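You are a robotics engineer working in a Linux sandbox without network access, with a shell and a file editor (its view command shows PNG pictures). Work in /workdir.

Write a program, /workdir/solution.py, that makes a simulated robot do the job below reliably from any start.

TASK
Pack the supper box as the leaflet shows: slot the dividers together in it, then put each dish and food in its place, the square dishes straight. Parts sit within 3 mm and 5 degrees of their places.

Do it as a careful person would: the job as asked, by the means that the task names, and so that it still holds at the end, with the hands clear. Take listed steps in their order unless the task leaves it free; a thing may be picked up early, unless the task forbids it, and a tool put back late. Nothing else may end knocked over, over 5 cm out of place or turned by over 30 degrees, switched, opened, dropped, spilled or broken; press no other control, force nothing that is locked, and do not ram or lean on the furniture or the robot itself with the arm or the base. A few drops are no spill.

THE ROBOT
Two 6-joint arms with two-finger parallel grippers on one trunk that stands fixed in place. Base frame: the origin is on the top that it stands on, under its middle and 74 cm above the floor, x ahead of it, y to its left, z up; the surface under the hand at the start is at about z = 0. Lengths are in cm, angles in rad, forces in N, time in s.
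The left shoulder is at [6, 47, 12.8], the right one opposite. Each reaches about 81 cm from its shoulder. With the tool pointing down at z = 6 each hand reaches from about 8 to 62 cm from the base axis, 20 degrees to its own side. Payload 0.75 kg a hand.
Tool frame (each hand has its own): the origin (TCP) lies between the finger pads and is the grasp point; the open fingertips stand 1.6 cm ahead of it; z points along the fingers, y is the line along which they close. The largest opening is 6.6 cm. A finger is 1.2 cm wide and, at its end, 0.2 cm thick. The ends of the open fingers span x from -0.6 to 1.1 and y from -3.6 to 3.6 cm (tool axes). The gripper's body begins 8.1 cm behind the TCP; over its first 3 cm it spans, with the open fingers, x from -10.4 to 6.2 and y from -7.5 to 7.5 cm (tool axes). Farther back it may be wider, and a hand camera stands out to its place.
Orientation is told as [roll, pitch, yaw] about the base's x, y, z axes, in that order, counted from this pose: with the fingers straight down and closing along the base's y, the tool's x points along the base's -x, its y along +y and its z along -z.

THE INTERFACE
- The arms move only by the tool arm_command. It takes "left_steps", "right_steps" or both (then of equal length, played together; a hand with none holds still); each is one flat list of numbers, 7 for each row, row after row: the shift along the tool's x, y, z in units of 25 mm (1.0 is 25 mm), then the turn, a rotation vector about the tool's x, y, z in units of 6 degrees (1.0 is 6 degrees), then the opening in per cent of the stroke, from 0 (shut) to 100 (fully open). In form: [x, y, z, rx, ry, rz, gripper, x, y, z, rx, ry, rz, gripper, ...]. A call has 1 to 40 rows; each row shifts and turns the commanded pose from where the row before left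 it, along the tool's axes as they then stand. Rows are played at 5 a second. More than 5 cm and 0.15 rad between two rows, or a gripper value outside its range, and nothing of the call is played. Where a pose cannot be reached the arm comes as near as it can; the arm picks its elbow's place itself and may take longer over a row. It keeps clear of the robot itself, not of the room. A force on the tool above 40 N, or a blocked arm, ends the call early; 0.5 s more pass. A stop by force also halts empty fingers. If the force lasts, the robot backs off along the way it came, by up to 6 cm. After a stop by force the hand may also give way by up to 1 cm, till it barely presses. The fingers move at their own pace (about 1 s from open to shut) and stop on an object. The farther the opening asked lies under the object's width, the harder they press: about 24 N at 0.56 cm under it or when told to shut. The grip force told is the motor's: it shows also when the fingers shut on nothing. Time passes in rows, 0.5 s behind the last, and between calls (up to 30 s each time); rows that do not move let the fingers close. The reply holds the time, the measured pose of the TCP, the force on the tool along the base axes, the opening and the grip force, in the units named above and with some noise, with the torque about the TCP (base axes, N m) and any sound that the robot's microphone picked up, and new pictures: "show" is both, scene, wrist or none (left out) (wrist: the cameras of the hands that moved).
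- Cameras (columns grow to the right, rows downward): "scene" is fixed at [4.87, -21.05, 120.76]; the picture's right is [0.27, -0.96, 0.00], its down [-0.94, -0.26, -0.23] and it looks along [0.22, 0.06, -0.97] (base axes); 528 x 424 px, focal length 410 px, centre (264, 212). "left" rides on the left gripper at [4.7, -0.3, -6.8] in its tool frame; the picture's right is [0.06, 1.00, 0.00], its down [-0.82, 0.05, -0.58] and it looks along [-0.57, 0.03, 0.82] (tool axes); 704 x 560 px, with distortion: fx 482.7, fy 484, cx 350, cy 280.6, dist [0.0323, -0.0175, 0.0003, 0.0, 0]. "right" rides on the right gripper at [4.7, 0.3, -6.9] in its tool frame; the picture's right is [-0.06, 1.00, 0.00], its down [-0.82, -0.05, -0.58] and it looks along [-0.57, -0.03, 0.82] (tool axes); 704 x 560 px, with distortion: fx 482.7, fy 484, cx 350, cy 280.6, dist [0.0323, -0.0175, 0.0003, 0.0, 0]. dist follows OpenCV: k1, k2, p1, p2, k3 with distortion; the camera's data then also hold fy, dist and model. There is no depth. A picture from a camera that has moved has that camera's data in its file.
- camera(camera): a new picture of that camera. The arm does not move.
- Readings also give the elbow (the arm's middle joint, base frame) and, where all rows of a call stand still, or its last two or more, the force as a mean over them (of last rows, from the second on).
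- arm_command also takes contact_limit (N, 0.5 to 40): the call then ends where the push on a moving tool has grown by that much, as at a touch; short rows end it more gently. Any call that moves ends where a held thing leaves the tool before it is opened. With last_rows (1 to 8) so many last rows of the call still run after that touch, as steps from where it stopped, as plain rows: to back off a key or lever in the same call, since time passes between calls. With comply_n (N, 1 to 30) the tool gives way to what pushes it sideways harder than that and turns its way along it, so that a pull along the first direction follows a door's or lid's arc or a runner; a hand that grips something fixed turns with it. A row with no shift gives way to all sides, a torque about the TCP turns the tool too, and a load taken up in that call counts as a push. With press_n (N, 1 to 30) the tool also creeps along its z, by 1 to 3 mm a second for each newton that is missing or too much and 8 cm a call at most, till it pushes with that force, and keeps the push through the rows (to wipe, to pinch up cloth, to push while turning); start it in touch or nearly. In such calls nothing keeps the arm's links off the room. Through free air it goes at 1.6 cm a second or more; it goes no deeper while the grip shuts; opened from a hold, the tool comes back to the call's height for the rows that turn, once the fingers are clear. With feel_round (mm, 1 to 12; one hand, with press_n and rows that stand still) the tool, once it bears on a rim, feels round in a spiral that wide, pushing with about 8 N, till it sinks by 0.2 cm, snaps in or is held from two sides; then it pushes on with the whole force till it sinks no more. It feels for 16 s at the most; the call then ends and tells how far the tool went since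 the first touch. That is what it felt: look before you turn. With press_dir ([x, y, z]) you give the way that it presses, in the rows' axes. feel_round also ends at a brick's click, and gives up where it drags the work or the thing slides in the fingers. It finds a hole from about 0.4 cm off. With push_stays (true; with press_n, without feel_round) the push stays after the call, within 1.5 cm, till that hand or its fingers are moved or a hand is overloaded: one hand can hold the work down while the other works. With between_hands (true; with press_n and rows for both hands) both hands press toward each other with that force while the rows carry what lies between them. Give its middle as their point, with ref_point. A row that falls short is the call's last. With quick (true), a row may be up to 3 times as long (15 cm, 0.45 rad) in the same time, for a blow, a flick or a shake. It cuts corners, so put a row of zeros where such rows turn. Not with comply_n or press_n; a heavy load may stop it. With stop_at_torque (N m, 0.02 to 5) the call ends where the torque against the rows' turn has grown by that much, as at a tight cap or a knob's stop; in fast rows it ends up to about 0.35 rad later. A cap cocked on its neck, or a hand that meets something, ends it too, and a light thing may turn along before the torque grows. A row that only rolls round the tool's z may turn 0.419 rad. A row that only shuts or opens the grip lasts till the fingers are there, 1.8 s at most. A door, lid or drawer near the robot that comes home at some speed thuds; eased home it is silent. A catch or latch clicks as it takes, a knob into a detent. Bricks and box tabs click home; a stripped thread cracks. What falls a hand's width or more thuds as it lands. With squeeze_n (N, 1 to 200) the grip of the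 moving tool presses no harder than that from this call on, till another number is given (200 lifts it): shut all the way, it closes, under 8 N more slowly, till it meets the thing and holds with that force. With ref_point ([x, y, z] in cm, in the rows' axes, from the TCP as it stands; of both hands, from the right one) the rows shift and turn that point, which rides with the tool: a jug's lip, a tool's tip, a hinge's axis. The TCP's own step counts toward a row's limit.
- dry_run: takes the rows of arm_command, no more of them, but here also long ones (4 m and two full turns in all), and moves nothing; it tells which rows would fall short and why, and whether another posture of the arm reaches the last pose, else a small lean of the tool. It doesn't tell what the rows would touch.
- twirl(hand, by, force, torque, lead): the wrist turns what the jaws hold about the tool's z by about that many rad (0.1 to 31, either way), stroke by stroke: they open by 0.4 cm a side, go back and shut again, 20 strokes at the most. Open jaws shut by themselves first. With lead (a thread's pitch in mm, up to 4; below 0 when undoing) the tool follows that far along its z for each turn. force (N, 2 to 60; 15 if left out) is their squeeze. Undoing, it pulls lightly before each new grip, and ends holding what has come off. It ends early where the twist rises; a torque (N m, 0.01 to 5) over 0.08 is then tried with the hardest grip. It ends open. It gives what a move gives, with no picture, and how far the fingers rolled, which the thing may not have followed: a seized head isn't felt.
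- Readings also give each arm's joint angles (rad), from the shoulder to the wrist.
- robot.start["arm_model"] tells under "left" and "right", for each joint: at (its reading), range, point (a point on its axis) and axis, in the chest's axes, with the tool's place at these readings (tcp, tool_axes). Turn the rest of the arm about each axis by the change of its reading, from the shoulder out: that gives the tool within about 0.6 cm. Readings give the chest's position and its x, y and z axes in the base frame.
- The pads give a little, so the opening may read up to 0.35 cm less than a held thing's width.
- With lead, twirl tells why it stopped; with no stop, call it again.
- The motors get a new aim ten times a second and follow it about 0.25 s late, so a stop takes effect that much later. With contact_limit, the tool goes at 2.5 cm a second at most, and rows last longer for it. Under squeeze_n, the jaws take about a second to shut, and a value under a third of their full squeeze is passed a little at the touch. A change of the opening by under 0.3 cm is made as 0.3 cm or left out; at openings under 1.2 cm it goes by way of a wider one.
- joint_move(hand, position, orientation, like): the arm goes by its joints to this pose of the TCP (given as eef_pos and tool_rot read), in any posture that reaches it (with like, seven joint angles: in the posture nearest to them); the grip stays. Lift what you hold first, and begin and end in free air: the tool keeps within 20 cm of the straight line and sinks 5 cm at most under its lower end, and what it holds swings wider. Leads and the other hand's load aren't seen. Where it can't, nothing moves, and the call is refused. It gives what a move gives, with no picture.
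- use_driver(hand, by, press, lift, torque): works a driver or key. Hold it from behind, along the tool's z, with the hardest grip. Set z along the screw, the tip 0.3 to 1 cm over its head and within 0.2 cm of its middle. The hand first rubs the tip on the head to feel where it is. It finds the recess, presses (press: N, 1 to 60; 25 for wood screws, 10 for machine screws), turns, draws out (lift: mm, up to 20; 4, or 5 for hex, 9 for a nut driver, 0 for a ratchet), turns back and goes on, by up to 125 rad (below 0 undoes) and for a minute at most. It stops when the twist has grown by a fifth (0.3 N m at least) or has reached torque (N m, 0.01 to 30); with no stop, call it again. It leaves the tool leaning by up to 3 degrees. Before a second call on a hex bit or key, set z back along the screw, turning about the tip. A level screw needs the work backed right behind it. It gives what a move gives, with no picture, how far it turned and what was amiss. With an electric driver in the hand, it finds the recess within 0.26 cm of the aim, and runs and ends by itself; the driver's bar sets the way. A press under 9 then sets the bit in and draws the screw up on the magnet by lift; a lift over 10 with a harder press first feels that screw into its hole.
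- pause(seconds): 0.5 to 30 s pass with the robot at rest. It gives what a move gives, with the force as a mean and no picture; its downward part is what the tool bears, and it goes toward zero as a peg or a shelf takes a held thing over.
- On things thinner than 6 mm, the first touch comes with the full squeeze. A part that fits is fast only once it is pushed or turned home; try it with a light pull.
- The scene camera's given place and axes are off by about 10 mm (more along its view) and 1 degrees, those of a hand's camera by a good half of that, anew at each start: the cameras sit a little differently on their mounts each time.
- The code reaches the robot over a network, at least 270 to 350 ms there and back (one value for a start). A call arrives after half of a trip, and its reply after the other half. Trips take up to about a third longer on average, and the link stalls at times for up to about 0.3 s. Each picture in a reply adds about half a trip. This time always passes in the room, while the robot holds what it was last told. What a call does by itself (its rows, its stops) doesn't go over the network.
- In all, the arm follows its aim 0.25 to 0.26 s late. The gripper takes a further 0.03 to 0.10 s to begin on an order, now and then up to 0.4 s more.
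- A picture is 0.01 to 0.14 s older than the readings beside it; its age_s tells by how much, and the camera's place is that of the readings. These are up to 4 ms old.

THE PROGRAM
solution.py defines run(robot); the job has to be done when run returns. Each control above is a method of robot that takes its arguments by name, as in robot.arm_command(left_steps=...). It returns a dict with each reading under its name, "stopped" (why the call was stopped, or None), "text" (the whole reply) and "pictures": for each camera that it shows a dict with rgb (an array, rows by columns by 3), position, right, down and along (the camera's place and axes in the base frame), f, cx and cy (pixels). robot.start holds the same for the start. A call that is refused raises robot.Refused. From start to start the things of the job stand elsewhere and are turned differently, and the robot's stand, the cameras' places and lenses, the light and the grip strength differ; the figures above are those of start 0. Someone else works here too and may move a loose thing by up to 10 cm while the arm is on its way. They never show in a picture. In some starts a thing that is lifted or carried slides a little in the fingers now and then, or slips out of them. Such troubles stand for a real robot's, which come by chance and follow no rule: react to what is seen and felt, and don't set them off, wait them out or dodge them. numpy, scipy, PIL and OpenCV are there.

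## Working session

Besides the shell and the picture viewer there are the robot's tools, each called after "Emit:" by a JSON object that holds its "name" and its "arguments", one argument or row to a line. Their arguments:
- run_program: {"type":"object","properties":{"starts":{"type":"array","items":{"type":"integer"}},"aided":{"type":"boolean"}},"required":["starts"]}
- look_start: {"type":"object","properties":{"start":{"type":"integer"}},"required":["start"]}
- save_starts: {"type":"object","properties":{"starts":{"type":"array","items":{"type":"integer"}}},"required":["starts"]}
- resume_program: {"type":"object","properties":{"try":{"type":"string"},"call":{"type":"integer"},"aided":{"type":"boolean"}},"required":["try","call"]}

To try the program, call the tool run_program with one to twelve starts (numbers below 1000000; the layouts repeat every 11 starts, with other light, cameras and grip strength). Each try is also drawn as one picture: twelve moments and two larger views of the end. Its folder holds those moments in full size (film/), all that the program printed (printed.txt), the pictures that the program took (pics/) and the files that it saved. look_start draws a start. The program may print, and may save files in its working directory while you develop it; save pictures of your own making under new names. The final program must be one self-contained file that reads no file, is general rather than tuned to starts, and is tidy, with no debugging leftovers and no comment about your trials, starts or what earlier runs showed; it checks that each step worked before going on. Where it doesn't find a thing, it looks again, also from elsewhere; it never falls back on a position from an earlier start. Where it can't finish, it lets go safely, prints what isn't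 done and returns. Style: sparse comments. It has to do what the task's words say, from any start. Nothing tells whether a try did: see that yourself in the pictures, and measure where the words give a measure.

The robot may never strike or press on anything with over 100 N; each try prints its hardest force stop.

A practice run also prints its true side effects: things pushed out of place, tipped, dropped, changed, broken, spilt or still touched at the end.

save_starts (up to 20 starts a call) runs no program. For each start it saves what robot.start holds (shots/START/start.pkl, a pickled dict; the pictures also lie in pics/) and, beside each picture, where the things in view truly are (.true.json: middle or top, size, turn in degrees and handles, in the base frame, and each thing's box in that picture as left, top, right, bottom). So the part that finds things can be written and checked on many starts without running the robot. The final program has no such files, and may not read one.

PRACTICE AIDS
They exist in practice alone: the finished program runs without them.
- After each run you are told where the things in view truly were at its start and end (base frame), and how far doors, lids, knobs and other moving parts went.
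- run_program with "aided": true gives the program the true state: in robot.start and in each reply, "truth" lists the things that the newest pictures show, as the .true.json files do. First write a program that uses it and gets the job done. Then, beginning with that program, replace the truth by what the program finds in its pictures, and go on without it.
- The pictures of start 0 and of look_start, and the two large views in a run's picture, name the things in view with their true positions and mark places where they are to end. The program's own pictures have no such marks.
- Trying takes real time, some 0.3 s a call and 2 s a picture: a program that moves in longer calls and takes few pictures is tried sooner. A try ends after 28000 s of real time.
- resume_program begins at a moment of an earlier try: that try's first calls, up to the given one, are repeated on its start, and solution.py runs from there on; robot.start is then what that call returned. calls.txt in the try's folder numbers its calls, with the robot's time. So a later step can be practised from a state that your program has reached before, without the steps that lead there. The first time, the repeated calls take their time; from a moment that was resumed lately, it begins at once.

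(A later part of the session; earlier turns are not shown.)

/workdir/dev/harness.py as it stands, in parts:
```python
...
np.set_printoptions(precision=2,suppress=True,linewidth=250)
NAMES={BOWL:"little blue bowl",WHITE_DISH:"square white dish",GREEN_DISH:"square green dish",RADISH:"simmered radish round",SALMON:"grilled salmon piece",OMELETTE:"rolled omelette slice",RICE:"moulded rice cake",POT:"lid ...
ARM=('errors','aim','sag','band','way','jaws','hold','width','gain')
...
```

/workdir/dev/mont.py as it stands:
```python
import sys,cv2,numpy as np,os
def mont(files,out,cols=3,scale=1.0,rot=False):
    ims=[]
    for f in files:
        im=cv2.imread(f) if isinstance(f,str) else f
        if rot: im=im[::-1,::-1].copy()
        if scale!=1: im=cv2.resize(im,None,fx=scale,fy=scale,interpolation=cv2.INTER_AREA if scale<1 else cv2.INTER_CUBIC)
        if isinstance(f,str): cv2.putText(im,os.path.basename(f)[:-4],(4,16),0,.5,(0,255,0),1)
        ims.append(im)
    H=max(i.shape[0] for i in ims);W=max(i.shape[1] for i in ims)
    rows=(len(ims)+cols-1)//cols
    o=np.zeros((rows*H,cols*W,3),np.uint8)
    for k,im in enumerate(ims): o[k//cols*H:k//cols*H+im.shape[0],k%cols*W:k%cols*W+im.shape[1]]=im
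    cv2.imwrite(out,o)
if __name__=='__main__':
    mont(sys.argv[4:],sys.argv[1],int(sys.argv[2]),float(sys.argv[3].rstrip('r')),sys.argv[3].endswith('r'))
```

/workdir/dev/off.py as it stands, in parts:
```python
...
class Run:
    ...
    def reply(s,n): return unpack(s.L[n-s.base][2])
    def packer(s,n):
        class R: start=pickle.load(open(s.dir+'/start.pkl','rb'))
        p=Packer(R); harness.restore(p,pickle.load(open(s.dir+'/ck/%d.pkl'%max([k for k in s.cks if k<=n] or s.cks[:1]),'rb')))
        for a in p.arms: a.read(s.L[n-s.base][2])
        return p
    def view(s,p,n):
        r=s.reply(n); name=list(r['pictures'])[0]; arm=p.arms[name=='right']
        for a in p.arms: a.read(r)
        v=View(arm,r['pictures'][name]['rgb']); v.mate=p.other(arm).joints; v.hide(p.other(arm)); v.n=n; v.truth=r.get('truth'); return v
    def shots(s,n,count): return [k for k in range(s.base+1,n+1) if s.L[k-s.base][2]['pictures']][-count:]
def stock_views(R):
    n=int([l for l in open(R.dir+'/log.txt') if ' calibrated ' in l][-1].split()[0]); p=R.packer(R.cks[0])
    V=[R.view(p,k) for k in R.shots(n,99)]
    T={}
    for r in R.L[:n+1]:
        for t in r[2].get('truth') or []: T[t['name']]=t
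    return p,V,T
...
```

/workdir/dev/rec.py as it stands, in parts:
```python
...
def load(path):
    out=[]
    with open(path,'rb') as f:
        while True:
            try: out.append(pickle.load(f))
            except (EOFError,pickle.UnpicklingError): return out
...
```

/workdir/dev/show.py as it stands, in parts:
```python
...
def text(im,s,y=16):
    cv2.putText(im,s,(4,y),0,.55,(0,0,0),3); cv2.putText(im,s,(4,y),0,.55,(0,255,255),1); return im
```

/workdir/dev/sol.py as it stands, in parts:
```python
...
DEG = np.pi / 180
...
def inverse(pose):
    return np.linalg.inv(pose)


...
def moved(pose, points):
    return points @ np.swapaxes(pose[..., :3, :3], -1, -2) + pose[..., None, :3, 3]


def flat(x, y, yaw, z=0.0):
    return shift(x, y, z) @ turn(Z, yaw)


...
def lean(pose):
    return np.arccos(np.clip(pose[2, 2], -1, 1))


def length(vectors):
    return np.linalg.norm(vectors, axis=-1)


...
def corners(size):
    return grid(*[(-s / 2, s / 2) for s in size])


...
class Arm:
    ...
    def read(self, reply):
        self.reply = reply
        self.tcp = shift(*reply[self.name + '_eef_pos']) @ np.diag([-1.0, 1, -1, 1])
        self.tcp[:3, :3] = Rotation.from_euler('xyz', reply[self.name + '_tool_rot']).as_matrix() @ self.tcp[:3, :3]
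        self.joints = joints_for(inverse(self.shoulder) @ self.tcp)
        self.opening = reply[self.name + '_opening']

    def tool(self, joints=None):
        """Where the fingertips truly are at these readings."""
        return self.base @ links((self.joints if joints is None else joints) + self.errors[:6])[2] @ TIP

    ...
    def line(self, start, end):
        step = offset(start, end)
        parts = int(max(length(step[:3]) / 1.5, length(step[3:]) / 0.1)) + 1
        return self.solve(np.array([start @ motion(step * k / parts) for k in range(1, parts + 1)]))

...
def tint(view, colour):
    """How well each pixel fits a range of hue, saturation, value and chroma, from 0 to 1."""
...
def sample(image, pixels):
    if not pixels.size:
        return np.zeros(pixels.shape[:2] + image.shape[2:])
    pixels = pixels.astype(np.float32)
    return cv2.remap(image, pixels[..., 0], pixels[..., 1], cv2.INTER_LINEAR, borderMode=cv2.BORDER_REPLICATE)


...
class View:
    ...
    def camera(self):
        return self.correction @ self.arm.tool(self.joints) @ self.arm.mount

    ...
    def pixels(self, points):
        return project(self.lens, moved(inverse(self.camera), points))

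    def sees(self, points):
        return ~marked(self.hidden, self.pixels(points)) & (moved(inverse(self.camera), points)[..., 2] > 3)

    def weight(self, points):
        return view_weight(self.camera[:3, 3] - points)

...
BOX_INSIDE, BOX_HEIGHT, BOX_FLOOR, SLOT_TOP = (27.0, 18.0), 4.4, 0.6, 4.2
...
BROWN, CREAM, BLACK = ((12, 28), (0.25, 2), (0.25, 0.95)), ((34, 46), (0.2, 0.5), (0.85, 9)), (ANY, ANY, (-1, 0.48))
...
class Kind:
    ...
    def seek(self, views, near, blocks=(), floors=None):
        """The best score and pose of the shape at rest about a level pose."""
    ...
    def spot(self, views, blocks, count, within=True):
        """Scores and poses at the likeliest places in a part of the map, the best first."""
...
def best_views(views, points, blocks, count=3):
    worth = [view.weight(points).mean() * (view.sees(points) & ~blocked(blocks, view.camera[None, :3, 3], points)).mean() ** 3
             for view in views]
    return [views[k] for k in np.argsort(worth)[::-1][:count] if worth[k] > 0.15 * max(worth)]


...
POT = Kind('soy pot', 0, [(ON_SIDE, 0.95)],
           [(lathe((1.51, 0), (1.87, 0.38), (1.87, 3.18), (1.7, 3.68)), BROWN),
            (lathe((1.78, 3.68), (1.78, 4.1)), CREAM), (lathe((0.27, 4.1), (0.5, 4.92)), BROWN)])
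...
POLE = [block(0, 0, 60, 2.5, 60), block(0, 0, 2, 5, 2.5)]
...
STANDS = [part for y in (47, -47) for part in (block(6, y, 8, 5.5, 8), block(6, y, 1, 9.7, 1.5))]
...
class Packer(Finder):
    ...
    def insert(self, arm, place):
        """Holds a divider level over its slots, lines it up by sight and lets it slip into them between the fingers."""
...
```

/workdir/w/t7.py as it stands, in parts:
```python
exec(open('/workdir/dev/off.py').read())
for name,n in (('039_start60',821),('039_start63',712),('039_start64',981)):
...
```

```bash
cd /workdir; cat > w/a1.py <<'E'
exec(open('/workdir/dev/off.py').read())
R=Run('050_start75')
for n in range(527,550):
    r=R.reply(n); T={t['name']:t for t in r.get('truth') or []}
    print(n,list(r['pictures']),'open',r['right_opening'],r['right_grip_force'],r['right_eef_pos'],r['right_ft_force'],r['text'].count('thud'),[ (k[:10],T[k]['centre'],T[k]['tilt']) for k in ('little blue bowl','simmered radish round') if k in T])
ims=[]
for n in R.shots(545,7):
    r=R.reply(n); k=list(r['pictures'])[0]; ims.append(show.text(cv2.cvtColor(r['pictures'][k]['rgb'],cv2.COLOR_RGB2BGR),'%d %s'%(n,k)))
mont(ims[-6:],'w/a1.jpg',3)
print(R.reply(535)['text'])
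E
python3 w/a1.py
```

```text
527 ['right'] open 3.42 3.9 [32.2, 2.44, 10.56] [2.2, 4.9, -1.0] 0 [('little blu', [28.6, 6.1, 1.9], 0), ('simmered r', [31.9, 2.2, 8.8], 2)]
528 [] open 3.42 4.0 [28.86, 6.53, 8.38] [0.0, 0.9, 0.5] 0 [('little blu', [28.6, 6.1, 1.9], 0), ('simmered r', [28.6, 6.3, 6.6], 1)]
529 [] open 3.42 4.8 [28.46, 6.64, 4.43] [0.8, 1.3, 4.6] 0 [('little blu', [28.6, 6.1, 1.9], 0), ('simmered r', [28.3, 6.4, 2.7], 0)]
530 [] open 3.42 4.5 [28.41, 6.57, 4.57] [0.6, 0.6, 1.0] 0 [('little blu', [28.6, 6.1, 1.9], 0), ('simmered r', [28.3, 6.3, 2.8], 0)]
531 [] open 3.42 4.9 [28.55, 6.65, 4.51] [0.7, 1.2, 0.6] 0 [('little blu', [28.6, 6.1, 1.9], 0), ('simmered r', [28.5, 6.4, 2.8], 0)]
532 [] open 3.42 4.4 [28.6, 6.71, 4.38] [-0.3, 0.3, 6.3] 0 [('little blu', [28.6, 6.1, 1.8], 0), ('simmered r', [28.5, 6.4, 2.6], 0)]
533 [] open 3.43 5.2 [28.6, 6.74, 4.24] [1.8, 2.5, 7.8] 0 [('little blu', [28.6, 6.1, 1.8], 0), ('simmered r', [28.5, 6.5, 2.6], 0)]
534 [] open 4.1 0.0 [28.59, 6.67, 4.02] [0.7, 1.7, 7.7] 0 [('little blu', [28.6, 6.1, 1.9], 2), ('simmered r', [28.4, 6.5, 2.7], 2)]
535 [] open 4.11 0.0 [28.83, 6.63, 9.07] [0.2, 1.8, -2.7] 0 [('little blu', [28.7, 6.1, 7.0], 2), ('simmered r', [28.5, 6.5, 7.8], 2)]
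536 [] open 4.11 0.1 [29.45, -46.97, 25.46] [2.9, 0.4, 0.5] 0 [('little blu', [29.3, -46.2, 23.2], 6), ('simmered r', [29.7, -46.1, 24.0], 6)]
537 [] open 4.11 0.1 [29.28, -46.96, 25.34] [1.3, 0.7, 0.4] 0 [('little blu', [29.2, -46.2, 23.1], 6), ('simmered r', [29.6, -46.1, 23.9], 6)]
538 ['left'] open 4.11 0.0 [29.27, -46.96, 25.33] [0.3, 0.0, -1.4] 0 [('little blu', [29.2, -46.2, 23.1], 6), ('simmered r', [29.6, -46.1, 23.9], 6)]
539 [] open 4.11 0.1 [29.25, -46.96, 25.31] [0.9, 0.7, 0.1] 0 [('little blu', [29.2, -46.2, 23.1], 6), ('simmered r', [29.6, -46.1, 23.9], 6)]
540 ['left'] open 4.11 0.1 [29.24, -46.96, 25.31] [0.9, -0.5, -1.5] 0 [('little blu', [29.2, -46.2, 23.1], 6), ('simmered r', [29.6, -46.1, 23.9], 6)]
541 [] open 4.11 0.1 [29.23, -46.96, 25.3] [1.2, -0.9, -0.1] 0 [('little blu', [29.2, -46.2, 23.0], 6), ('simmered r', [29.6, -46.1, 23.9], 6)]
542 ['left'] open 4.11 0.1 [29.23, -46.94, 25.31] [1.1, -0.5, -0.1] 0 [('little blu', [29.2, -46.2, 23.0], 6), ('simmered r', [29.5, -46.1, 23.9], 6)]
543 [] open 4.11 0.1 [29.22, -46.95, 25.31] [0.4, -0.7, -0.5] 0 [('little blu', [29.1, -46.2, 23.0], 6), ('simmered r', [29.5, -46.1, 23.9], 6)]
544 ['left'] open 4.11 0.1 [29.22, -46.95, 25.31] [0.3, 0.1, 0.9] 0 [('little blu', [29.1, -46.2, 23.0], 6), ('simmered r', [29.5, -46.1, 23.9], 6)]
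545 [] open 4.11 0.0 [29.21, -46.95, 25.31] [1.0, 0.7, -0.4] 0 [('little blu', [29.1, -46.2, 23.0], 6), ('simmered r', [29.5, -46.1, 23.9], 6)]
546 [] open 6.6 0.1 [41.39, -25.27, 11.77] [-2.6, -1.6, 0.3] 1 [('little blu', [34.9, -55.2, 2.4], 55), ('simmered r', [20.9, -60.4, 1.8], 90)]
547 ['right'] open 6.6 0.2 [41.45, -25.21, 11.78] [-2.2, -1.0, 0.7] 0 [('little blu', [32.9, -50.7, 2.4], 43), ('simmered r', [20.9, -60.4, 1.8], 90)]
548 [] open 6.6 0.0 [40.08, -12.83, 11.76] [-2.7, -3.3, -1.2] 0 [('little blu', [32.0, -52.2, 1.3], 0), ('simmered r', [20.9, -60.4, 1.8], 90)]
549 ['right'] open 6.6 0.0 [40.13, -12.86, 11.81] [-2.5, -4.6, 0.5] 0 [('little blu', [32.0, -52.2, 1.3], 0), ('simmered r', [20.9, -60.4, 1.8], 90)]
time_s: 1291.4
left_eef_pos: [29.38, 47.21, 26.18]
left_tool_rot: [-0.012, -0.272, 0.01]
left_ft_force: [0.0, -0.1, 0.3]
left_wrist_torque: [0.01, 0.01, -0.01]
left_opening: 6.6
left_grip_force: 0.0
left_joint angles: [-0.023, -0.588, 0.0, 2.012, 0.016, 1.443, -0.014]
left_elbow: [-5.71, 46.69, 41.1]
right_eef_pos: [28.83, 6.63, 9.07]
right_tool_rot: [-0.094, -0.202, 1.754]
right_ft_force: [0.2, 1.8, -2.7]
right_wrist_torque: [0.11, -0.01, -0.01]
right_opening: 4.11
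right_grip_force: 0.0
right_joint angles: [1.155, 0.71, 0.0, 0.965, 0.037, 1.246, -0.597]
right_elbow: [15.69, -24.99, 31.69]
right joints allow a turn about the tool's z of: [3.665, -2.443]
chest position: [-0.01, 0.01, 12.8]
chest axes: [[1.0, 0.0, 0.0], [0.0, 1.0, 0.0], [0.0, 0.0, 1.0]]
```

```bash
cd /workdir; cat runs/050_start66/printed.txt | cut -c1-300; cat > dev/score.py <<'E'
import sys,glob,pickle,numpy as np
sys.path.insert(0,'/workdir/dev')
from rec import load
P={'square green dish':(9.2,4.65,1.5),'square white dish':(0,4.65,1.5),'little blue bowl':(-9.2,4.65,1.85),'rolled omelette slice':(9.2,4.65,2.33),'grilled salmon piece':(0,4.65,2.27),'simmered radish round':(-9.2,4.65,2.67),'pink bean sweet':(9.2,-4.65,2.15),'lidded soy pot':(0,-4.65,3.06),'moulded rice cake':(-9.2,-4.65,2.5)}
def score(T):
    B=T['lacquer supper box']; best=None
    for flip in (0,180):
        a=np.radians(B['yaw']+flip); R=np.array([[np.cos(a),np.sin(a)],[-np.sin(a),np.cos(a)]])
        E=[np.hypot(*(R@(np.subtract(T[k]['centre'],B['centre'])[:2])-p[:2])) if k in T else np.nan for k,p in P.items()]
        if best is None or np.nansum(E)<np.nansum(best): best=E
    Y=[(T[k]['yaw']-B['yaw']+45)%90-45 for k in list(P)[:2]+list(P)[3:5] if k in T]
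    return ' '.join('%2.0f'%(100*e) for e in best)+' | yaw '+' '.join('%2.0f'%y for y in Y)+' | dz %.1f'%max(abs(T[k]['centre'][2]-p[2]) for k,p in P.items() if k in T)+' tilt '+' '.join(str(T[k].get('tilt')) for k in P if k in T)
if __name__=='__main__':
    for d in sorted(glob.glob('/workdir/runs/%s_*'%sys.argv[1])):
        T={}
        for r in load(d+'/rec.pkl'):
            for t in r[2].get('truth') or []: T[t['name']]=t
        print(d[-7:],score(T))
E
python3 dev/score.py 050
```

```text
The supper box is packed.
start66  5 14 12  5  3 14 14  8  9 | yaw -1  0 -1  0 | dz 0.1 tilt 0 0 0 0 0 0 0 0 0
start67 12  5  2 15  5  2  2  5  2 | yaw  0  0  0  0 | dz 0.1 tilt 0 0 0 0 0 0 0 0 0
start68  7  7  9  7  7  9  9  7  9 | yaw  0 -1 -1 -1 | dz 0.1 tilt 0 0 0 0 0 0 0 0 0
start69 13  1 14 13  9 21 11  1  1 | yaw  0 -1  0 -1 | dz 0.1 tilt 0 0 0 0 0 180 0 0 0
start70 16  7 10 18 10 10 10 19  7 | yaw  0  1 -1  0 | dz 0.1 tilt 0 0 0 0 0 0 0 0 0
start71  7  3 18  7  3  7 23  3 12 | yaw  1  1  0  0 | dz 0.1 tilt 0 0 0 0 0 0 0 0 0
start72  4  5  9  7  5 28 16  5  4 | yaw -1  0 -1 -2 | dz 0.1 tilt 0 0 0 0 0 0 0 0 0
start73 18 12 11 10 13 11 14  9  7 | yaw  1  0  0  0 | dz 0.1 tilt 0 0 0 0 0 0 0 0 0
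start74 11 13  7  1 19  5  7  4 21 | yaw  1  1  1  1 | dz 0.1 tilt 0 0 0 0 0 0 0 0 0
start75  9  7 18  5 21 121 14  7  9 | yaw  0  0  1  0 | dz 3.1 tilt 0 0 0 0 0 180 0 0 0
start76  9  8 14  9 16 14 14 14  9 | yaw -1  0  0  0 | dz 0.1 tilt 0 0 0 0 0 0 0 0 0
```

```bash
cd /workdir; for s in 66 67 68 69 70 71 72 73 74 76; do echo "== $s"; grep -E " (PRINT|CRASH|examine|take|choose|deliver|over|meeting) " runs/050_start$s/log.txt | awk '{ if ($4=="examine"||$4=="take") { for(i=5;i<=NF;i++) if ($i ~ /^[0-9]\.[0-9][0-9]$/) { if ($i<0.55) print; break } } else if ($4=="PRINT"||$4=="meeting") print; else if ($4=="deliver" && ($(NF-1)=="inf" || $NF<0)) print }' | awk '{$2="";$3="";print}' | cut -c1-135; done
```

```text
== 66
194   deliver short divider left inf -1.00
194   meeting 0.80 4.18 [22.13 0.35 14.96] 18.00
481   deliver green dish left inf -1.00
527   deliver white dish left inf -1.00
816   PRINT The supper box is packed.
== 67
374   deliver green dish left 5.37 -0.06
419   deliver blue bowl left inf -1.00
542   deliver bean sweet right inf -1.00
566   PRINT Packing the bean sweet: the left arm was stopped (stopped in row 11 (left hand): the held thing left the tool; the commande
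581   examine bean sweet 0.00 <46.86 11.10 2.13 y56.1 t0.0> TRUE d[-24.98 18.39 -0.53] y0.0 t0
708   PRINT The supper box is packed.
== 68
110   deliver long divider left inf -1.00
110   meeting 0.60 2.72 [26.25 -3.73 18.04] 9.03
409   deliver green dish right 4.58 -0.02
433   deliver white dish left inf -1.00
456   deliver white dish right 4.20 -0.01
522   take salmon 0.00 0.00 <49.85 -36.74 1.23 y-4.2 t0.2> [ 0. -0. 0. -0. 0. -0.] TRUE d[-0.85 -5.68 -0.03] y5.1 t0
522   PRINT Packing the salmon: the salmon was not where it had been.
604   PRINT Packing the soy pot: the soy pot was not where it had been.
690   PRINT The supper box is packed.
== 69
108   PRINT Packing the long divider: the left arm was stopped (stopped in row 9 (left hand): the held thing left the tool; the command
528   deliver green dish left inf -1.00
552   deliver green dish right 4.82 -0.03
576   deliver white dish right 7.63 -0.15
743   deliver soy pot right inf -1.00
743   meeting 2.82 1.98 [29.9 7.68 29.56] 54.42
862   PRINT The supper box is packed.
== 70
199   take short divider 0.49 1.00 <42.35 20.72 2.52 y-92.9 t0.6> [ 0. -0.02 0.06 0. 0. -0.01] TRUE d[-0.21 -0.23 -0.12] y0.9 t0
433   deliver green dish left 6.89 -0.11
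457   deliver green dish right 5.35 -0.06
482   deliver white dish left inf -1.00
508   deliver white dish right 5.35 -0.06
528   take blue bowl 0.07 0.00 <25.84 12.13 1.28 y7.8 t0.2> [ 0.43 1. 0.03 0. -0. -0.03] TRUE d[4.53 7.44 0.02] y0.0 t0
528   PRINT Packing the blue bowl: the blue bowl was not where it had been.
547   deliver blue bowl left inf -1.00
669   PRINT Packing the bean sweet: the right arm was stopped (stopped in row 11 (right hand): the held thing left the tool; the comman
684   examine bean sweet 0.00 <19.54 -2.16 2.18 y174.0 t0.1> TRUE d[-0.68 26.99 -0.58] y0.0 t0
693   examine bean sweet 0.00 <61.69 9.12 2.79 y19.2 t0.3> TRUE d[-54.4 -21.5 -1.19] y0.0 t0
816   PRINT The supper box is packed.
== 71
502   deliver green dish left 6.12 -0.06
556   deliver white dish left inf -1.00
701   deliver bean sweet right 8.09 -0.18
914   PRINT The supper box is packed.
== 72
192   deliver short divider left inf -1.00
192   meeting 0.96 2.83 [ 26.6 -14.58 14.03] 4.65
514   deliver white dish left inf -1.00
563   deliver blue bowl left inf -1.00
637   deliver salmon right 5.18 -0.05
836   PRINT The supper box is packed.
== 73
468   deliver white dish left inf -0.26
493   deliver white dish right 4.79 -0.03
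512   take blue bowl 0.08 0.15 <49.17 -12.46 1.26 y-21.9 t0.3> [-0.81 -0.16 0. -0. 0. 0.09] TRUE d[-5.28 1.66 0.04] y0.0 t0
512   PRINT Packing the blue bowl: the blue bowl was not where it had been.
791   PRINT The supper box is packed.
== 74
384   PRINT Packing the white dish: the left arm was stopped (stopped in row 14 (left hand): the held thing left the tool; the commande
399   examine white dish 0.06 <15.00 1.10 2.79 y-87.0 t89.7> TRUE d[-29.97 3.25 -1.89] y19.5 t0
521   deliver salmon right inf -1.00
597   PRINT Packing the bean sweet: the right arm was stopped (stopped in row 8 (right hand): the held thing left the tool; the command
614   examine bean sweet 0.00 <32.28 1.50 2.08 y103.3 t0.1> TRUE d[-34.4 19.5 -0.48] y0.0 t0
743   PRINT The supper box is packed.
== 76
90   examine soy pot 0.07 <25.05 57.97 3.08 y-1.7 t90.2> TRUE d[ 15.71 -103.3 0.62] y0.0 t0
98   examine soy pot 0.15 <32.48 13.71 1.88 y-75.4 t90.1> TRUE d[58.85 -9.92 1.82] y0.0 t0
112   examine soy pot 0.15 <65.73 56.59 1.83 y-161.4 t90.7> TRUE d[59.13 88.09 1.87] y0.0 t0
116   examine soy pot 0.44 <66.98 55.54 3.07 y128.2 t90.0> TRUE d[-61.55 85.58 0.63] y0.0 t0
339   deliver short divider left inf -1.00
339   meeting 0.75 4.12 [ 23.58 -11.21 15.86] 5.72
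563   deliver green dish left inf -1.00
612   deliver white dish left inf -1.00
755   take radish 0.02 0.12 <53.75 -39.57 1.61 y17.2 t0.1> [-0.41 -0.04 -0. 0. -0. -0. ] TRUE d[ 2.17 7.35 -0.01] y0.0 t0
755   PRINT Packing the radish: the radish was not where it had been.
829   examine soy pot 0.12 <43.32 57.01 3.04 y-65.6 t90.3> TRUE d[ 91.28 -47.62 0.66] y0.0 t0
833   examine soy pot 0.13 <41.35 23.71 2.36 y12.9 t0.1> TRUE d[-19.02 -66.94 1.34] y0.0 t0
855   examine soy pot 0.07 <65.25 57.31 1.81 y-161.9 t90.0> TRUE d[58.13 89.48 1.89] y0.0 t0
855   PRINT Packing the soy pot: the soy pot was not found.
953   PRINT The supper box is packed.
```

```bash
cd /workdir; cat > w/a2.py <<'E'
exec(open('/workdir/dev/off.py').read())
import re
for s in range(66,77):
    R=Run('050_start%d'%s); lines=open(R.dir+'/log.txt').read().splitlines()
    for i,l in enumerate(lines):
        if ' take bean sweet' in l:
            n=int(l.split()[0]); p=R.packer(n); ch=[x for x in lines[:i] if ' choose ' in x][-1]; name='left' if ' left ' in ch else 'right'; arm=p.arms[name=='right']; out=[]
            for k in range(n+1,n+22):
                if k>=len(R.L): break
                r=R.reply(k); T={t['name']:t for t in r.get('truth') or []}; arm.read(r)
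                if r[name+'_grip_force']>1.5 and 'pink bean sweet' in T:
                    c=moved(inverse(arm.tool()),np.array([T['pink bean sweet']['centre']]))[0]
                    out.append('%.2f/%.1f%s'%(r[name+'_opening'],c[2],'!' if r['stopped'] else ''))
                elif r['stopped']: out.append('STOP')
            print(s,n,name,'tilt',ch.split(name)[1].split()[0],' '.join(out))
E
python3 w/a2.py
```

```text
66 662 right tilt 0.84 4.69/-0.7 4.69/-0.7 4.69/-0.7 4.69/-0.7 4.69/-0.6 4.69/-0.6 4.69/-0.6 4.69/-0.7 4.69/-0.7 4.69/-0.7
66 687 right tilt 0.07 4.66/-0.9 4.66/-0.8 4.66/-0.8 4.66/-0.9 4.66/-0.8 4.66/-0.8 4.66/-0.9 4.66/-0.9 4.66/-0.8 4.66/-0.9 4.66/-0.9 4.71/-1.1
66 715 right tilt 0.07 4.69/-0.6 4.66/-0.6 4.66/-0.5 4.66/-0.6 4.66/-0.6 4.66/-0.6 4.66/-0.6 4.66/-0.6 4.69/-0.7
67 538 right tilt 1.11 4.65/-0.5 4.65/-0.5 4.65/-0.5 4.65/-0.6 4.65/-0.5 4.65/-0.6 4.65/-0.5 4.65/-0.5 4.65/-0.6 4.68/-0.7
67 562 left tilt 1.18 4.71/-0.7 STOP 0.00/7.1 0.00/7.1 0.00/7.9 0.00/7.9 0.00/4.6 0.00/0.3 0.00/0.3 0.00/-0.0
67 594 left tilt 0.73 4.72/-0.6 4.72/-0.5 4.72/-0.5 4.72/-0.5 4.72/-0.5 4.72/-0.5 4.72/-0.5 4.72/-0.5 4.72/-0.6 4.72/-0.5 4.72/-0.5
68 582 right tilt 15.59 4.61/-0.4 4.61/-0.4 4.61/-0.4 4.61/-0.4 4.61/-0.4 4.61/-0.4 4.61/-0.4 4.61/-0.4 4.61/-0.5
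69 715 right tilt 0.92 4.70/-0.7 4.70/-0.7 4.70/-0.6 4.70/-0.6 4.70/-0.7 4.70/-0.6 4.70/-0.6 4.70/-0.6 4.70/-0.6
70 664 right tilt 0.40 4.68/-0.6 STOP 0.00/6.4 0.00/5.9 0.00/5.9 0.00/6.0 0.00/4.3 0.00/0.3 0.00/0.4 0.00/-0.1
70 711 right tilt 0.92 4.68/-0.7 4.68/-0.6 4.66/-0.7 4.66/-0.7 4.66/-0.6 4.66/-0.7 4.66/-0.6 4.63/-0.6 4.66/-0.7 4.63/-0.7 4.66/-0.7 4.66/-0.7
71 697 right tilt 29.70 4.72/-0.5 4.72/-0.5 4.72/-0.4 4.72/-0.4 4.72/-0.4 4.72/-0.4 4.72/-0.4 4.72/-0.5 4.72/-0.4 4.72/-0.5
71 720 right tilt 1.48 4.72/-0.8 4.72/-0.8 4.72/-0.8 4.72/-0.8 4.72/-0.8 4.72/-0.7 4.72/-0.7 4.72/-0.8 4.72/-0.7 4.72/-0.7 4.72/-0.7 4.72/-0.8
72 703 right tilt 14.40 4.59/-0.8 4.59/-0.7 4.59/-0.6 4.59/-0.6 4.59/-0.6 4.59/-0.7 4.59/-0.7 4.59/-0.6 4.59/-0.7 4.59/-0.7 4.62/-0.7
73 654 right tilt 0.55 4.64/-0.8 4.64/-0.7 4.64/-0.7 4.64/-0.6 4.64/-0.6 4.64/-0.7 4.64/-0.6 4.64/-0.6 4.64/-0.7 4.64/-0.6 4.64/-0.8
73 681 right tilt 0.12 4.61/-0.8 4.61/-0.8 4.61/-0.8 4.61/-0.8 4.61/-0.7 4.61/-0.7 4.61/-0.7 4.61/-0.8 4.61/-0.8 4.61/-0.8 4.64/-0.9
74 592 right tilt 14.40 4.65/-0.5 STOP 0.00/6.4 0.00/4.4 0.00/4.2 0.00/3.9 0.00/4.0 0.00/2.3 0.00/-1.5 0.00/-1.8 0.00/-1.8
74 628 right tilt 1.15 4.67/-0.6 4.67/-0.5 4.67/-0.6 4.67/-0.6 4.67/-0.6 4.67/-0.6 4.67/-0.6 4.67/-0.6 4.67/-0.6 4.67/-0.7 4.67/-0.7 4.67/-0.8
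75 593 right tilt 18.49 4.66/-0.3 4.66/-0.3 4.66/-0.6 4.66/-0.6 4.66/-0.6 4.66/-0.7 4.66/-0.6 4.66/-0.7 4.66/-0.7
75 603 right tilt 13.93 4.66/-0.3 4.66/-0.3 4.66/-0.6 4.66/-0.6 4.66/-0.6 4.66/-0.7 4.66/-0.6 4.66/-0.7 4.66/-0.7
76 793 right tilt 1.04 4.68/-0.7 4.68/-0.7 4.68/-0.7 4.68/-0.7 4.68/-0.6 4.68/-0.7 4.68/-0.6 4.68/-0.7 4.68/-0.7 4.68/-0.6 4.68/-0.6
```

```bash
cd /workdir; for s in 69 71 72 74; do echo "== $s"; grep -E " (miss|put|examine) " runs/050_start$s/log.txt | grep -E "radish|sweet|rice|bowl" | grep -E "examine|miss" | awk '{$2="";$3="";print}' | grep -vE "miss.* 0$" | tail -18 | cut -c1-135; done
```

```text
== 69
639   examine blue bowl 0.82 <34.27 -21.13 1.83 y-103.2 t0.5> TRUE d[0.06 0. 0.07] y0.0 t0
639   miss blue bowl [ 0.07 -0.05 -0.02] [-0.53 0.05 5.49] 1
710   examine radish 0.79 <34.29 -21.17 2.73 y44.5 t179.8> TRUE d[-0.12 0.02 -0.03] y0.0 t180
710   miss radish [-0.09 -0.03 -0.06] [ 0.16 0.15 -3.29] 1
734   examine bean sweet 0.86 <19.84 -6.35 2.26 y72.5 t0.2> TRUE d[-0. -0.02 -0.06] y0.0 t0
734   miss bean sweet [0.1 0.07 0.11] [-0.17 0.16 1.14] 1
800   examine rice cake 0.88 <37.56 -12.44 2.54 y107.9 t0.1> TRUE d[-0.02 0.03 -0.04] y0.0 t0
800   miss rice cake [-0.19 -0.07 0.05] [ 0.01 -0.05 6.43] 1
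826   examine rice cake 0.91 <37.46 -12.41 2.55 y108.9 t0.2> TRUE d[-0.02 0.04 -0.05] y0.0 t0
826   miss rice cake [ 0.02 -0.03 0.06] [-0.21 0.05 -7.21] 2
838   examine blue bowl 0.96 <34.39 -21.21 1.92 y-102.1 t0.5> TRUE d[ 0.09 -0.07 -0.02] y0.0 t0
838   miss blue bowl [0.03 0.01 0.07] [-0.34 0.36 6.5 ] 2
850   examine radish 0.79 <34.22 -21.15 2.74 y41.4 t179.1> TRUE d[-0.08 0. -0.04] y0.0 t180
850   miss radish [-0.13 -0.04 -0.07] [-0.77 -0.48 -0.14] 2
854   examine bean sweet 0.90 <19.92 -6.37 2.30 y55.6 t0.3> TRUE d[ 0. 0.02 -0.1 ] y0.0 t0
854   miss bean sweet [0.08 0.05 0.15] [-0.05 0.32 -0.66] 2
862   examine rice cake 0.93 <37.40 -12.32 2.58 y103.6 t0.2> TRUE d[-0.02 0.06 -0.08] y0.0 t0
862   miss rice cake [ 0.03 -0.04 0.09] [0.22 0.07 2.37] 3
== 71
793   examine rice cake 0.78 <35.76 -22.84 2.51 y179.1 t0.5> TRUE d[ 0. -0.04 -0.01] y0.0 t0
793   miss rice cake [-0.11 0.08 0.02] [-0.18 0.42 -7.41] 1
805   examine blue bowl 0.75 <26.45 -23.85 1.92 y20.6 t0.6> TRUE d[ 0.09 -0.11 -0.02] y0.0 t0
805   miss blue bowl [ 0.04 -0.01 0.07] [ 0.43 0.48 -0.85] 2
866   examine radish 0.92 <26.41 -23.80 2.78 y177.4 t0.3> TRUE d[-0.08 0.04 -0.08] y0.0 t0
866   miss radish [ 0.03 -0.08 0.11] [0.28 0.09 5.87] 2
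870   examine bean sweet 0.99 <33.54 -4.39 2.30 y-42.7 t0.3> TRUE d[-0.11 -0.05 -0.1 ] y0.0 t0
870   miss bean sweet [-0.12 0.07 0.15] [ 0.31 0.03 -4.21] 2
878   examine rice cake 0.75 <35.77 -22.80 2.47 y173.9 t0.6> TRUE d[ 0.01 -0.01 0.03] y0.0 t0
878   miss rice cake [-0.13 0.03 -0.02] [-0.37 0.49 2.43] 2
890   examine blue bowl 0.94 <26.48 -23.79 1.98 y21.3 t0.4> TRUE d[ 0.09 -0.1 -0.08] y0.0 t0
890   miss blue bowl [ 0.04 -0.02 0.13] [ 0.11 0.35 -0.27] 3
902   examine radish 0.93 <26.35 -23.75 2.77 y176.3 t0.1> TRUE d[-0.11 0.05 -0.07] y0.0 t0
902   miss radish [ 0.06 -0.09 0.1 ] [0.13 0.04 4.77] 3
906   examine bean sweet 0.95 <33.58 -4.37 2.24 y-47.6 t0.2> TRUE d[-0.18 -0.07 -0.04] y0.0 t0
906   miss bean sweet [-0.06 0.06 0.09] [0.23 0.02 5.91] 3
914   examine rice cake 0.86 <35.73 -22.82 2.45 y172.5 t0.3> TRUE d[-0.04 -0.04 0.05] y0.0 t0
914   miss rice cake [-0.08 0.06 -0.04] [-0.26 -0.14 1.03] 3
== 72
92   examine rice cake 0.93 <21.16 -28.15 1.95 y5.1 t0.4> TRUE d[-0.18 0.02 -0.05] y0.0 t0
577   examine blue bowl 0.78 <13.41 -0.84 1.31 y-49.3 t0.6> TRUE d[-0.14 0.13 -0.01] y0.0 t0
599   examine blue bowl 0.90 <31.51 -15.92 1.91 y5.4 t0.9> TRUE d[ 0.04 -0.01 -0.01] y0.0 t0
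599   miss blue bowl [-0.03 -0.03 0.06] [ 0.42 0.79 -2.35] 1
698   examine radish 0.96 <31.44 -15.84 2.76 y69.3 t0.6> TRUE d[-0.01 0.04 -0.06] y0.0 t0
698   miss radish [0. 0.14 0.09] [-0.65 0.03 1.47] 1
724   examine bean sweet 1.00 <38.34 3.51 2.19 y-41.2 t0.1> TRUE d[ 0.04 -0.08 0.01] y0.0 t0
724   miss bean sweet [0.12 0. 0.04] [ 0.01 -0.1 -4.16] 1
794   examine rice cake 0.77 <40.87 -14.61 2.52 y-3.0 t0.5> TRUE d[-0.03 -0.08 -0.02] y0.0 t0
794   miss rice cake [0.04 0.05 0.03] [0.46 0.07 4.28] 1
808   examine blue bowl 0.88 <31.61 -15.98 1.97 y4.5 t0.9> TRUE d[-0.09 0.02 -0.07] y0.0 t0
808   miss blue bowl [ 0.01 -0.06 0.12] [ 0.67 0.59 -3.31] 2
822   examine radish 0.96 <31.43 -15.79 2.82 y69.8 t0.4> TRUE d[-0.05 0.16 -0.12] y0.0 t0
822   miss radish [0.01 0.12 0.15] [-0.39 0.11 2.08] 2
827   examine bean sweet 0.93 <38.28 3.48 2.34 y-40.0 t0.2> TRUE d[ 0.02 -0.06 -0.14] y0.0 t0
827   miss bean sweet [ 0.06 -0.08 0.19] [-0.2 -0.08 -2.87] 2
836   examine rice cake 0.71 <40.92 -14.70 2.47 y7.6 t0.8> TRUE d[-0.08 0. 0.03] y0.0 t0
836   miss rice cake [ 0.09 -0.04 -0.02] [-0.46 -0.63 -0.21] 2
== 74
457   miss blue bowl [0.02 0.11 0.1 ] [-0.05 -0.04 -0.17] 1
586   examine radish 0.95 <14.70 12.89 2.70 y86.5 t0.9> TRUE d[ 0.08 -0.05 -0. ] y0.0 t0
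586   miss radish [ 0.04 -0.01 0.03] [-0.4 0.82 2.97] 1
614   examine bean sweet 0.00 <32.28 1.50 2.08 y103.3 t0.1> TRUE d[-34.4 19.5 -0.48] y0.0 t0
623   examine bean sweet 0.98 <20.95 -36.41 1.70 y2.3 t1.1> TRUE d[ 0.3 -0.07 -0.1 ] y0.0 t0
623   miss bean sweet [-16.5 -35.75 -0.45] [-0.45 1.05 -6.17] 1
650   examine bean sweet 0.94 <31.98 1.28 2.32 y126.4 t0.7> TRUE d[-0.01 -0.08 -0.12] y0.0 t0
650   miss bean sweet [-0.06 0.09 0.17] [ 0.4 0.55 -2.07] 2
706   examine rice cake 0.79 <13.60 3.45 2.45 y-6.5 t0.5> TRUE d[ 0.09 -0.08 0.05] y0.0 t0
706   miss rice cake [-0.07 -0.12 -0.04] [0.05 0.54 0.33] 1
718   examine blue bowl 0.95 <14.85 12.78 2.00 y-82.0 t0.3> TRUE d[ 0.06 0.02 -0.1 ] y0.0 t0
718   miss blue bowl [-0.01 0.04 0.15] [-0.15 -0.28 -0.43] 2
731   examine radish 0.85 <14.83 12.85 2.76 y90.4 t1.8> TRUE d[-0.08 0.09 -0.06] y0.0 t0
731   miss radish [ 0.05 -0.05 0.09] [-1.77 0.05 7.14] 2
735   examine bean sweet 0.87 <32.07 1.37 2.28 y150.0 t0.7> TRUE d[ 0.06 0.03 -0.08] y0.0 t0
735   miss bean sweet [-0.13 -0. 0.13] [0.15 0.69 6.72] 3
743   examine rice cake 0.84 <13.68 3.34 2.47 y-25.5 t0.4> TRUE d[ 0.06 -0. 0.03] y0.0 t0
743   miss rice cake [ 0.02 -0.18 -0.02] [-0.32 0.2 -3.92] 2
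```

```bash
cd /workdir; cat > w/a3.py <<'E'
exec(open('/workdir/dev/off.py').read())
ims=[]
for s,tags in ((69,('take radish','examine radish')),(72,('take radish','examine radish')),(67,('take radish',))):
    R=Run('050_start%d'%s)
    for l in open(R.dir+'/log.txt'):
        if any(' '+t in l for t in tags):
            n=int(l.split()[0]); p=R.packer(n); k=R.shots(n,1)[0]; v=R.view(p,k)
            xyz=np.array([[float(x) for x in l.split('<')[1].split()[:3]]]); u=v.pixels(xyz)[0].astype(int); h=int(2.8*v.lens[0,0]/length(v.camera[:3,3]-xyz[0]))
            im=cv2.copyMakeBorder(cv2.cvtColor(v.rgb,cv2.COLOR_RGB2BGR),300,300,300,300,0)[u[1]+300-h:u[1]+300+h,u[0]+300-h:u[0]+300+h]
            ims.append(show.text(cv2.resize(im,(260,260),interpolation=cv2.INTER_CUBIC),'%d %d %s'%(s,n,l.split()[-1])))
mont(ims[:12],'w/a3.jpg',6); print(len(ims))
E
python3 w/a3.py; cat dev/mont.py
```

```text
9
import sys,cv2,numpy as np,os
def mont(files,out,cols=3,scale=1.0,rot=False):
    ims=[]
    for f in files:
        im=cv2.imread(f) if isinstance(f,str) else f
        if rot: im=im[::-1,::-1].copy()
        if scale!=1: im=cv2.resize(im,None,fx=scale,fy=scale,interpolation=cv2.INTER_AREA if scale<1 else cv2.INTER_CUBIC)
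        if isinstance(f,str): cv2.putText(im,os.path.basename(f)[:-4],(4,16),0,.5,(0,255,0),1)
        ims.append(im)
    H=max(i.shape[0] for i in ims);W=max(i.shape[1] for i in ims)
    rows=(len(ims)+cols-1)//cols
    o=np.zeros((rows*H,cols*W,3),np.uint8)
    for k,im in enumerate(ims): o[k//cols*H:k//cols*H+im.shape[0],k%cols*W:k%cols*W+im.shape[1]]=im
    cv2.imwrite(out,o)
if __name__=='__main__':
    mont(sys.argv[4:],sys.argv[1],int(sys.argv[2]),float(sys.argv[3].rstrip('r')),sys.argv[3].endswith('r'))
```

View /workdir/w/a3.jpg

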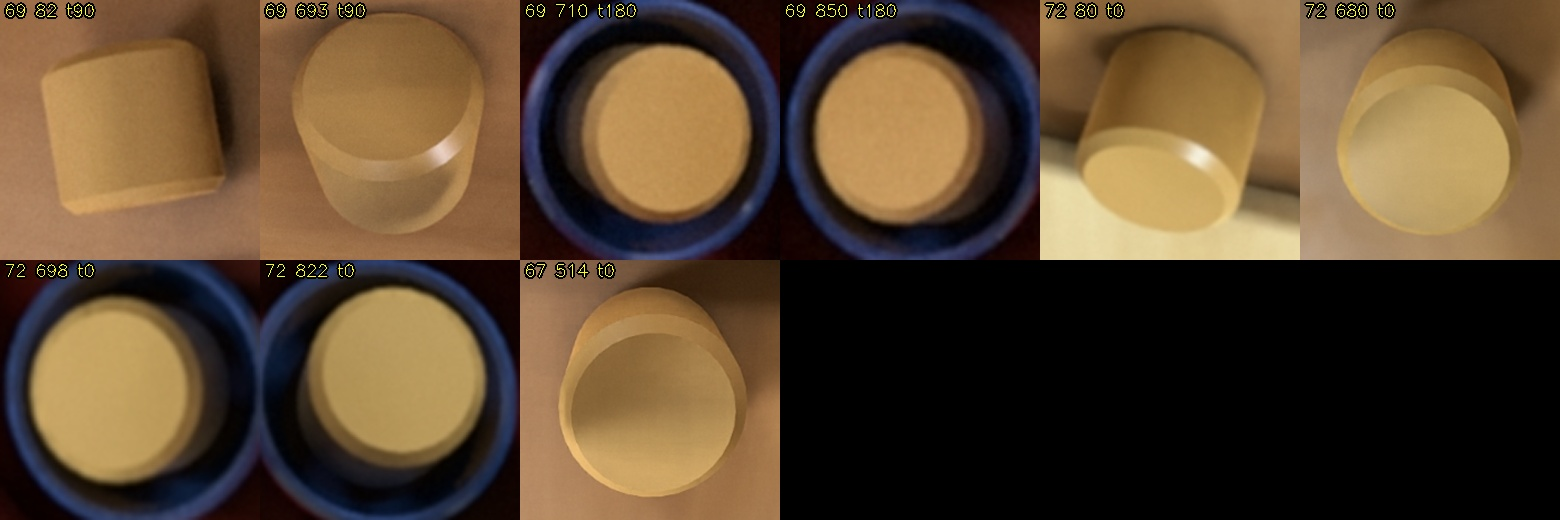

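```bash
cd /workdir; cat > w/a4.py <<'E'
exec(open('/workdir/dev/off.py').read())
R=Run('050_start76'); p,VV,T=stock_views(R); t=T['lidded soy pot']; print(t)
c=np.array(t['centre']); ims=[]
vs=sorted([v for v in VV if v.sees(c[None])[0]],key=lambda v:-v.weight(c))
print(len(VV),[(v.n,round(float(v.weight(c)),2)) for v in vs])
for v in vs[:4]:
    u=v.pixels(c[None])[0].astype(int); h=int(6*v.lens[0,0]/length(v.camera[:3,3]-c))
    for im in (cv2.cvtColor(v.rgb,cv2.COLOR_RGB2BGR),np.dstack([tint(v,BROWN)*255,tint(v,CREAM)*255,0*tint(v,CREAM)]).astype(np.uint8)):
        im=cv2.copyMakeBorder(im,300,300,300,300,0)[u[1]+300-h:u[1]+300+h,u[0]+300-h:u[0]+300+h]
        ims.append(show.text(cv2.resize(im,(300,300),interpolation=cv2.INTER_CUBIC),'%d'%v.n))
mont(ims,'w/a4.jpg',4)
stand=p.furniture; taken=[(p.box, np.array([14.4, 9.9, BOX_HEIGHT]))]+stand+POLE+STANDS
for s,q in POT.spot(VV,taken,8): print(round(s,2),q[:3,3],lean(q)/DEG)
ch=best_views(VV,c[None]+corners((2,2,0)),taken); print(POT.seek(ch,flat(*c[:2],0),taken))
print(p.fixtures)
E
python3 w/a4.py
```

```text
{'name': 'lidded soy pot', 'centre': [37.6, -45.6, 3.7], 'size': [3.8, 3.8, 4.9], 'yaw': -126.0, 'tilt': 0, 'foot_top_z': [1.2, 6.1]}
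26 [(10, 0.89), (31, 0.47), (20, 0.45), (22, 0.33), (46, 0.27), (33, 0.24), (44, 0.21), (48, 0.17), (54, 0.17), (52, 0.14), (42, 0.14), (38, 0.13)]
0.75 [23.43 56.72  1.86] 89.89748624408004
0.72 [ 37.92 -45.72   3.66] 0.17799556138136077
0.51 [23.19 55.17  1.87] 90.50668967190424
0.29 [57.12 52.25  3.03] 89.9433041533183
0.14 [ 34.33 -47.04   2.99] 89.97483685824932
0.11 [ 31.19 -57.17   3.66] 0.11825855760803798
0.1 [36.05 21.4   1.78] 90.29691906062017
0.08 [ 31.57 -36.49   1.77] 89.41287243256473
0.07 [ 49.26 -17.7    1.89] 89.74872376732176
0.06 [ 41.78 -36.65   1.76] 90.2346863665047
0.06 [ 53.91 -39.47   2.25] 2.0589415863872795
0.06 [ 42.14 -57.34   3.02] 89.91717623720879
0.05 [44.82 26.7   3.15] 90.0386809810484
0.05 [37.01 25.72  1.89] 90.7602883799304
0.02 [ 26.05 -37.61   1.79] 89.54164987422135
(np.float64(0.7240946991462465), array([[  0.98,   0.21,  -0.  ,  37.92],
       [ -0.21,   0.98,   0.  , -45.72],
       [  0.  ,  -0.  ,   1.  ,   3.66],
       [  0.  ,   0.  ,   0.  ,   1.  ]]))
[(array([[ -0.  ,  -1.  ,   0.  ,  38.33],
       [  1.  ,  -0.  ,  -0.04, -47.35],
       [  0.04,   0.  ,   1.  ,   0.73],
       [  0.  ,   0.  ,   0.  ,   1.  ]]), array([12.5,  8.5,  0.6])), (array([[-0.26,  0.97, -0.01, 39.32],
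       [-0.97, -0.26,  0.01, 17.58],
       [ 0.  ,  0.01,  1.  ,  0.9 ],
       [ 0.  ,  0.  ,  0.  ,  1.  ]]), array([7.5, 6.1, 0.8]))]
```

View /workdir/w/a4.jpg

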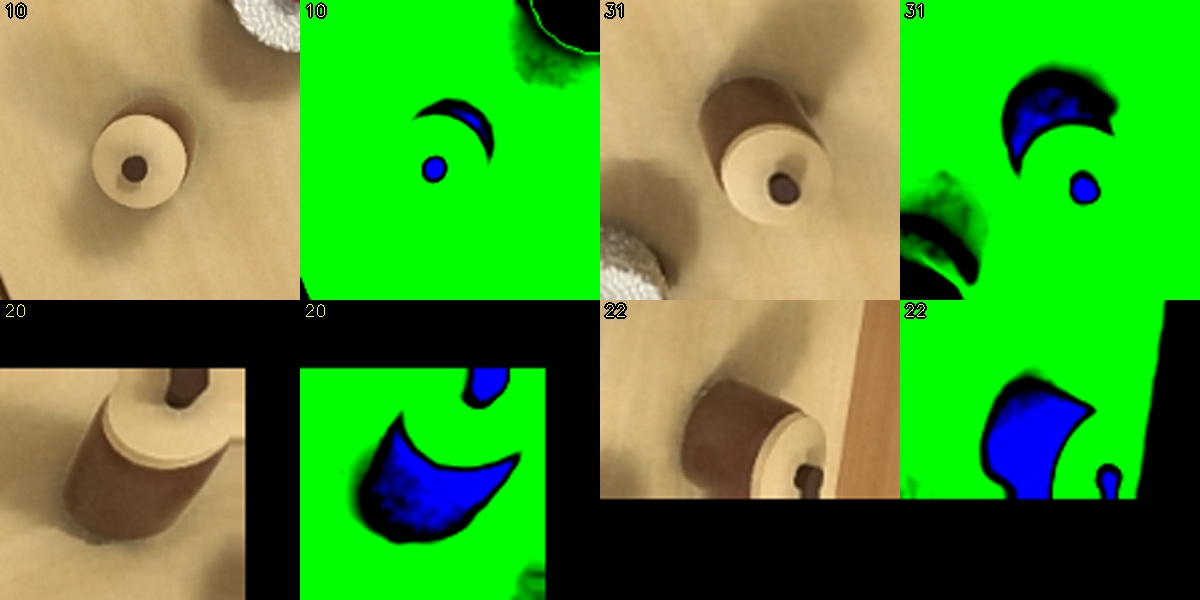

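```bash
cd /workdir; cat > w/a5.py <<'E'
exec(open('/workdir/dev/off.py').read())
R=Run('050_start76'); p,VV,T=stock_views(R)
M=np.dstack(np.meshgrid(np.arange(-15,85,.15),np.arange(-80,80,.15),[0]))
tot=0;W=0
for v in VV:
    w=v.weight(M)**3*v.sees(M); tot=tot+sample(v.rgb,v.pixels(M))*w[...,None]; W=W+w
im=(tot/(W[...,None]+1e-9)).astype(np.uint8)[...,::-1].copy()
for y in (-70,-60,50,60): cv2.line(im,(0,int((y+80)/.15)),(30,int((y+80)/.15)),(0,255,0))
for x in (0,70): cv2.line(im,(int((x+15)/.15),0),(int((x+15)/.15),30),(0,255,0))
cv2.imwrite('w/a5.jpg',np.ascontiguousarray(np.rot90(im[::-1])))
E
python3 w/a5.py
```

```text
(no output)
```

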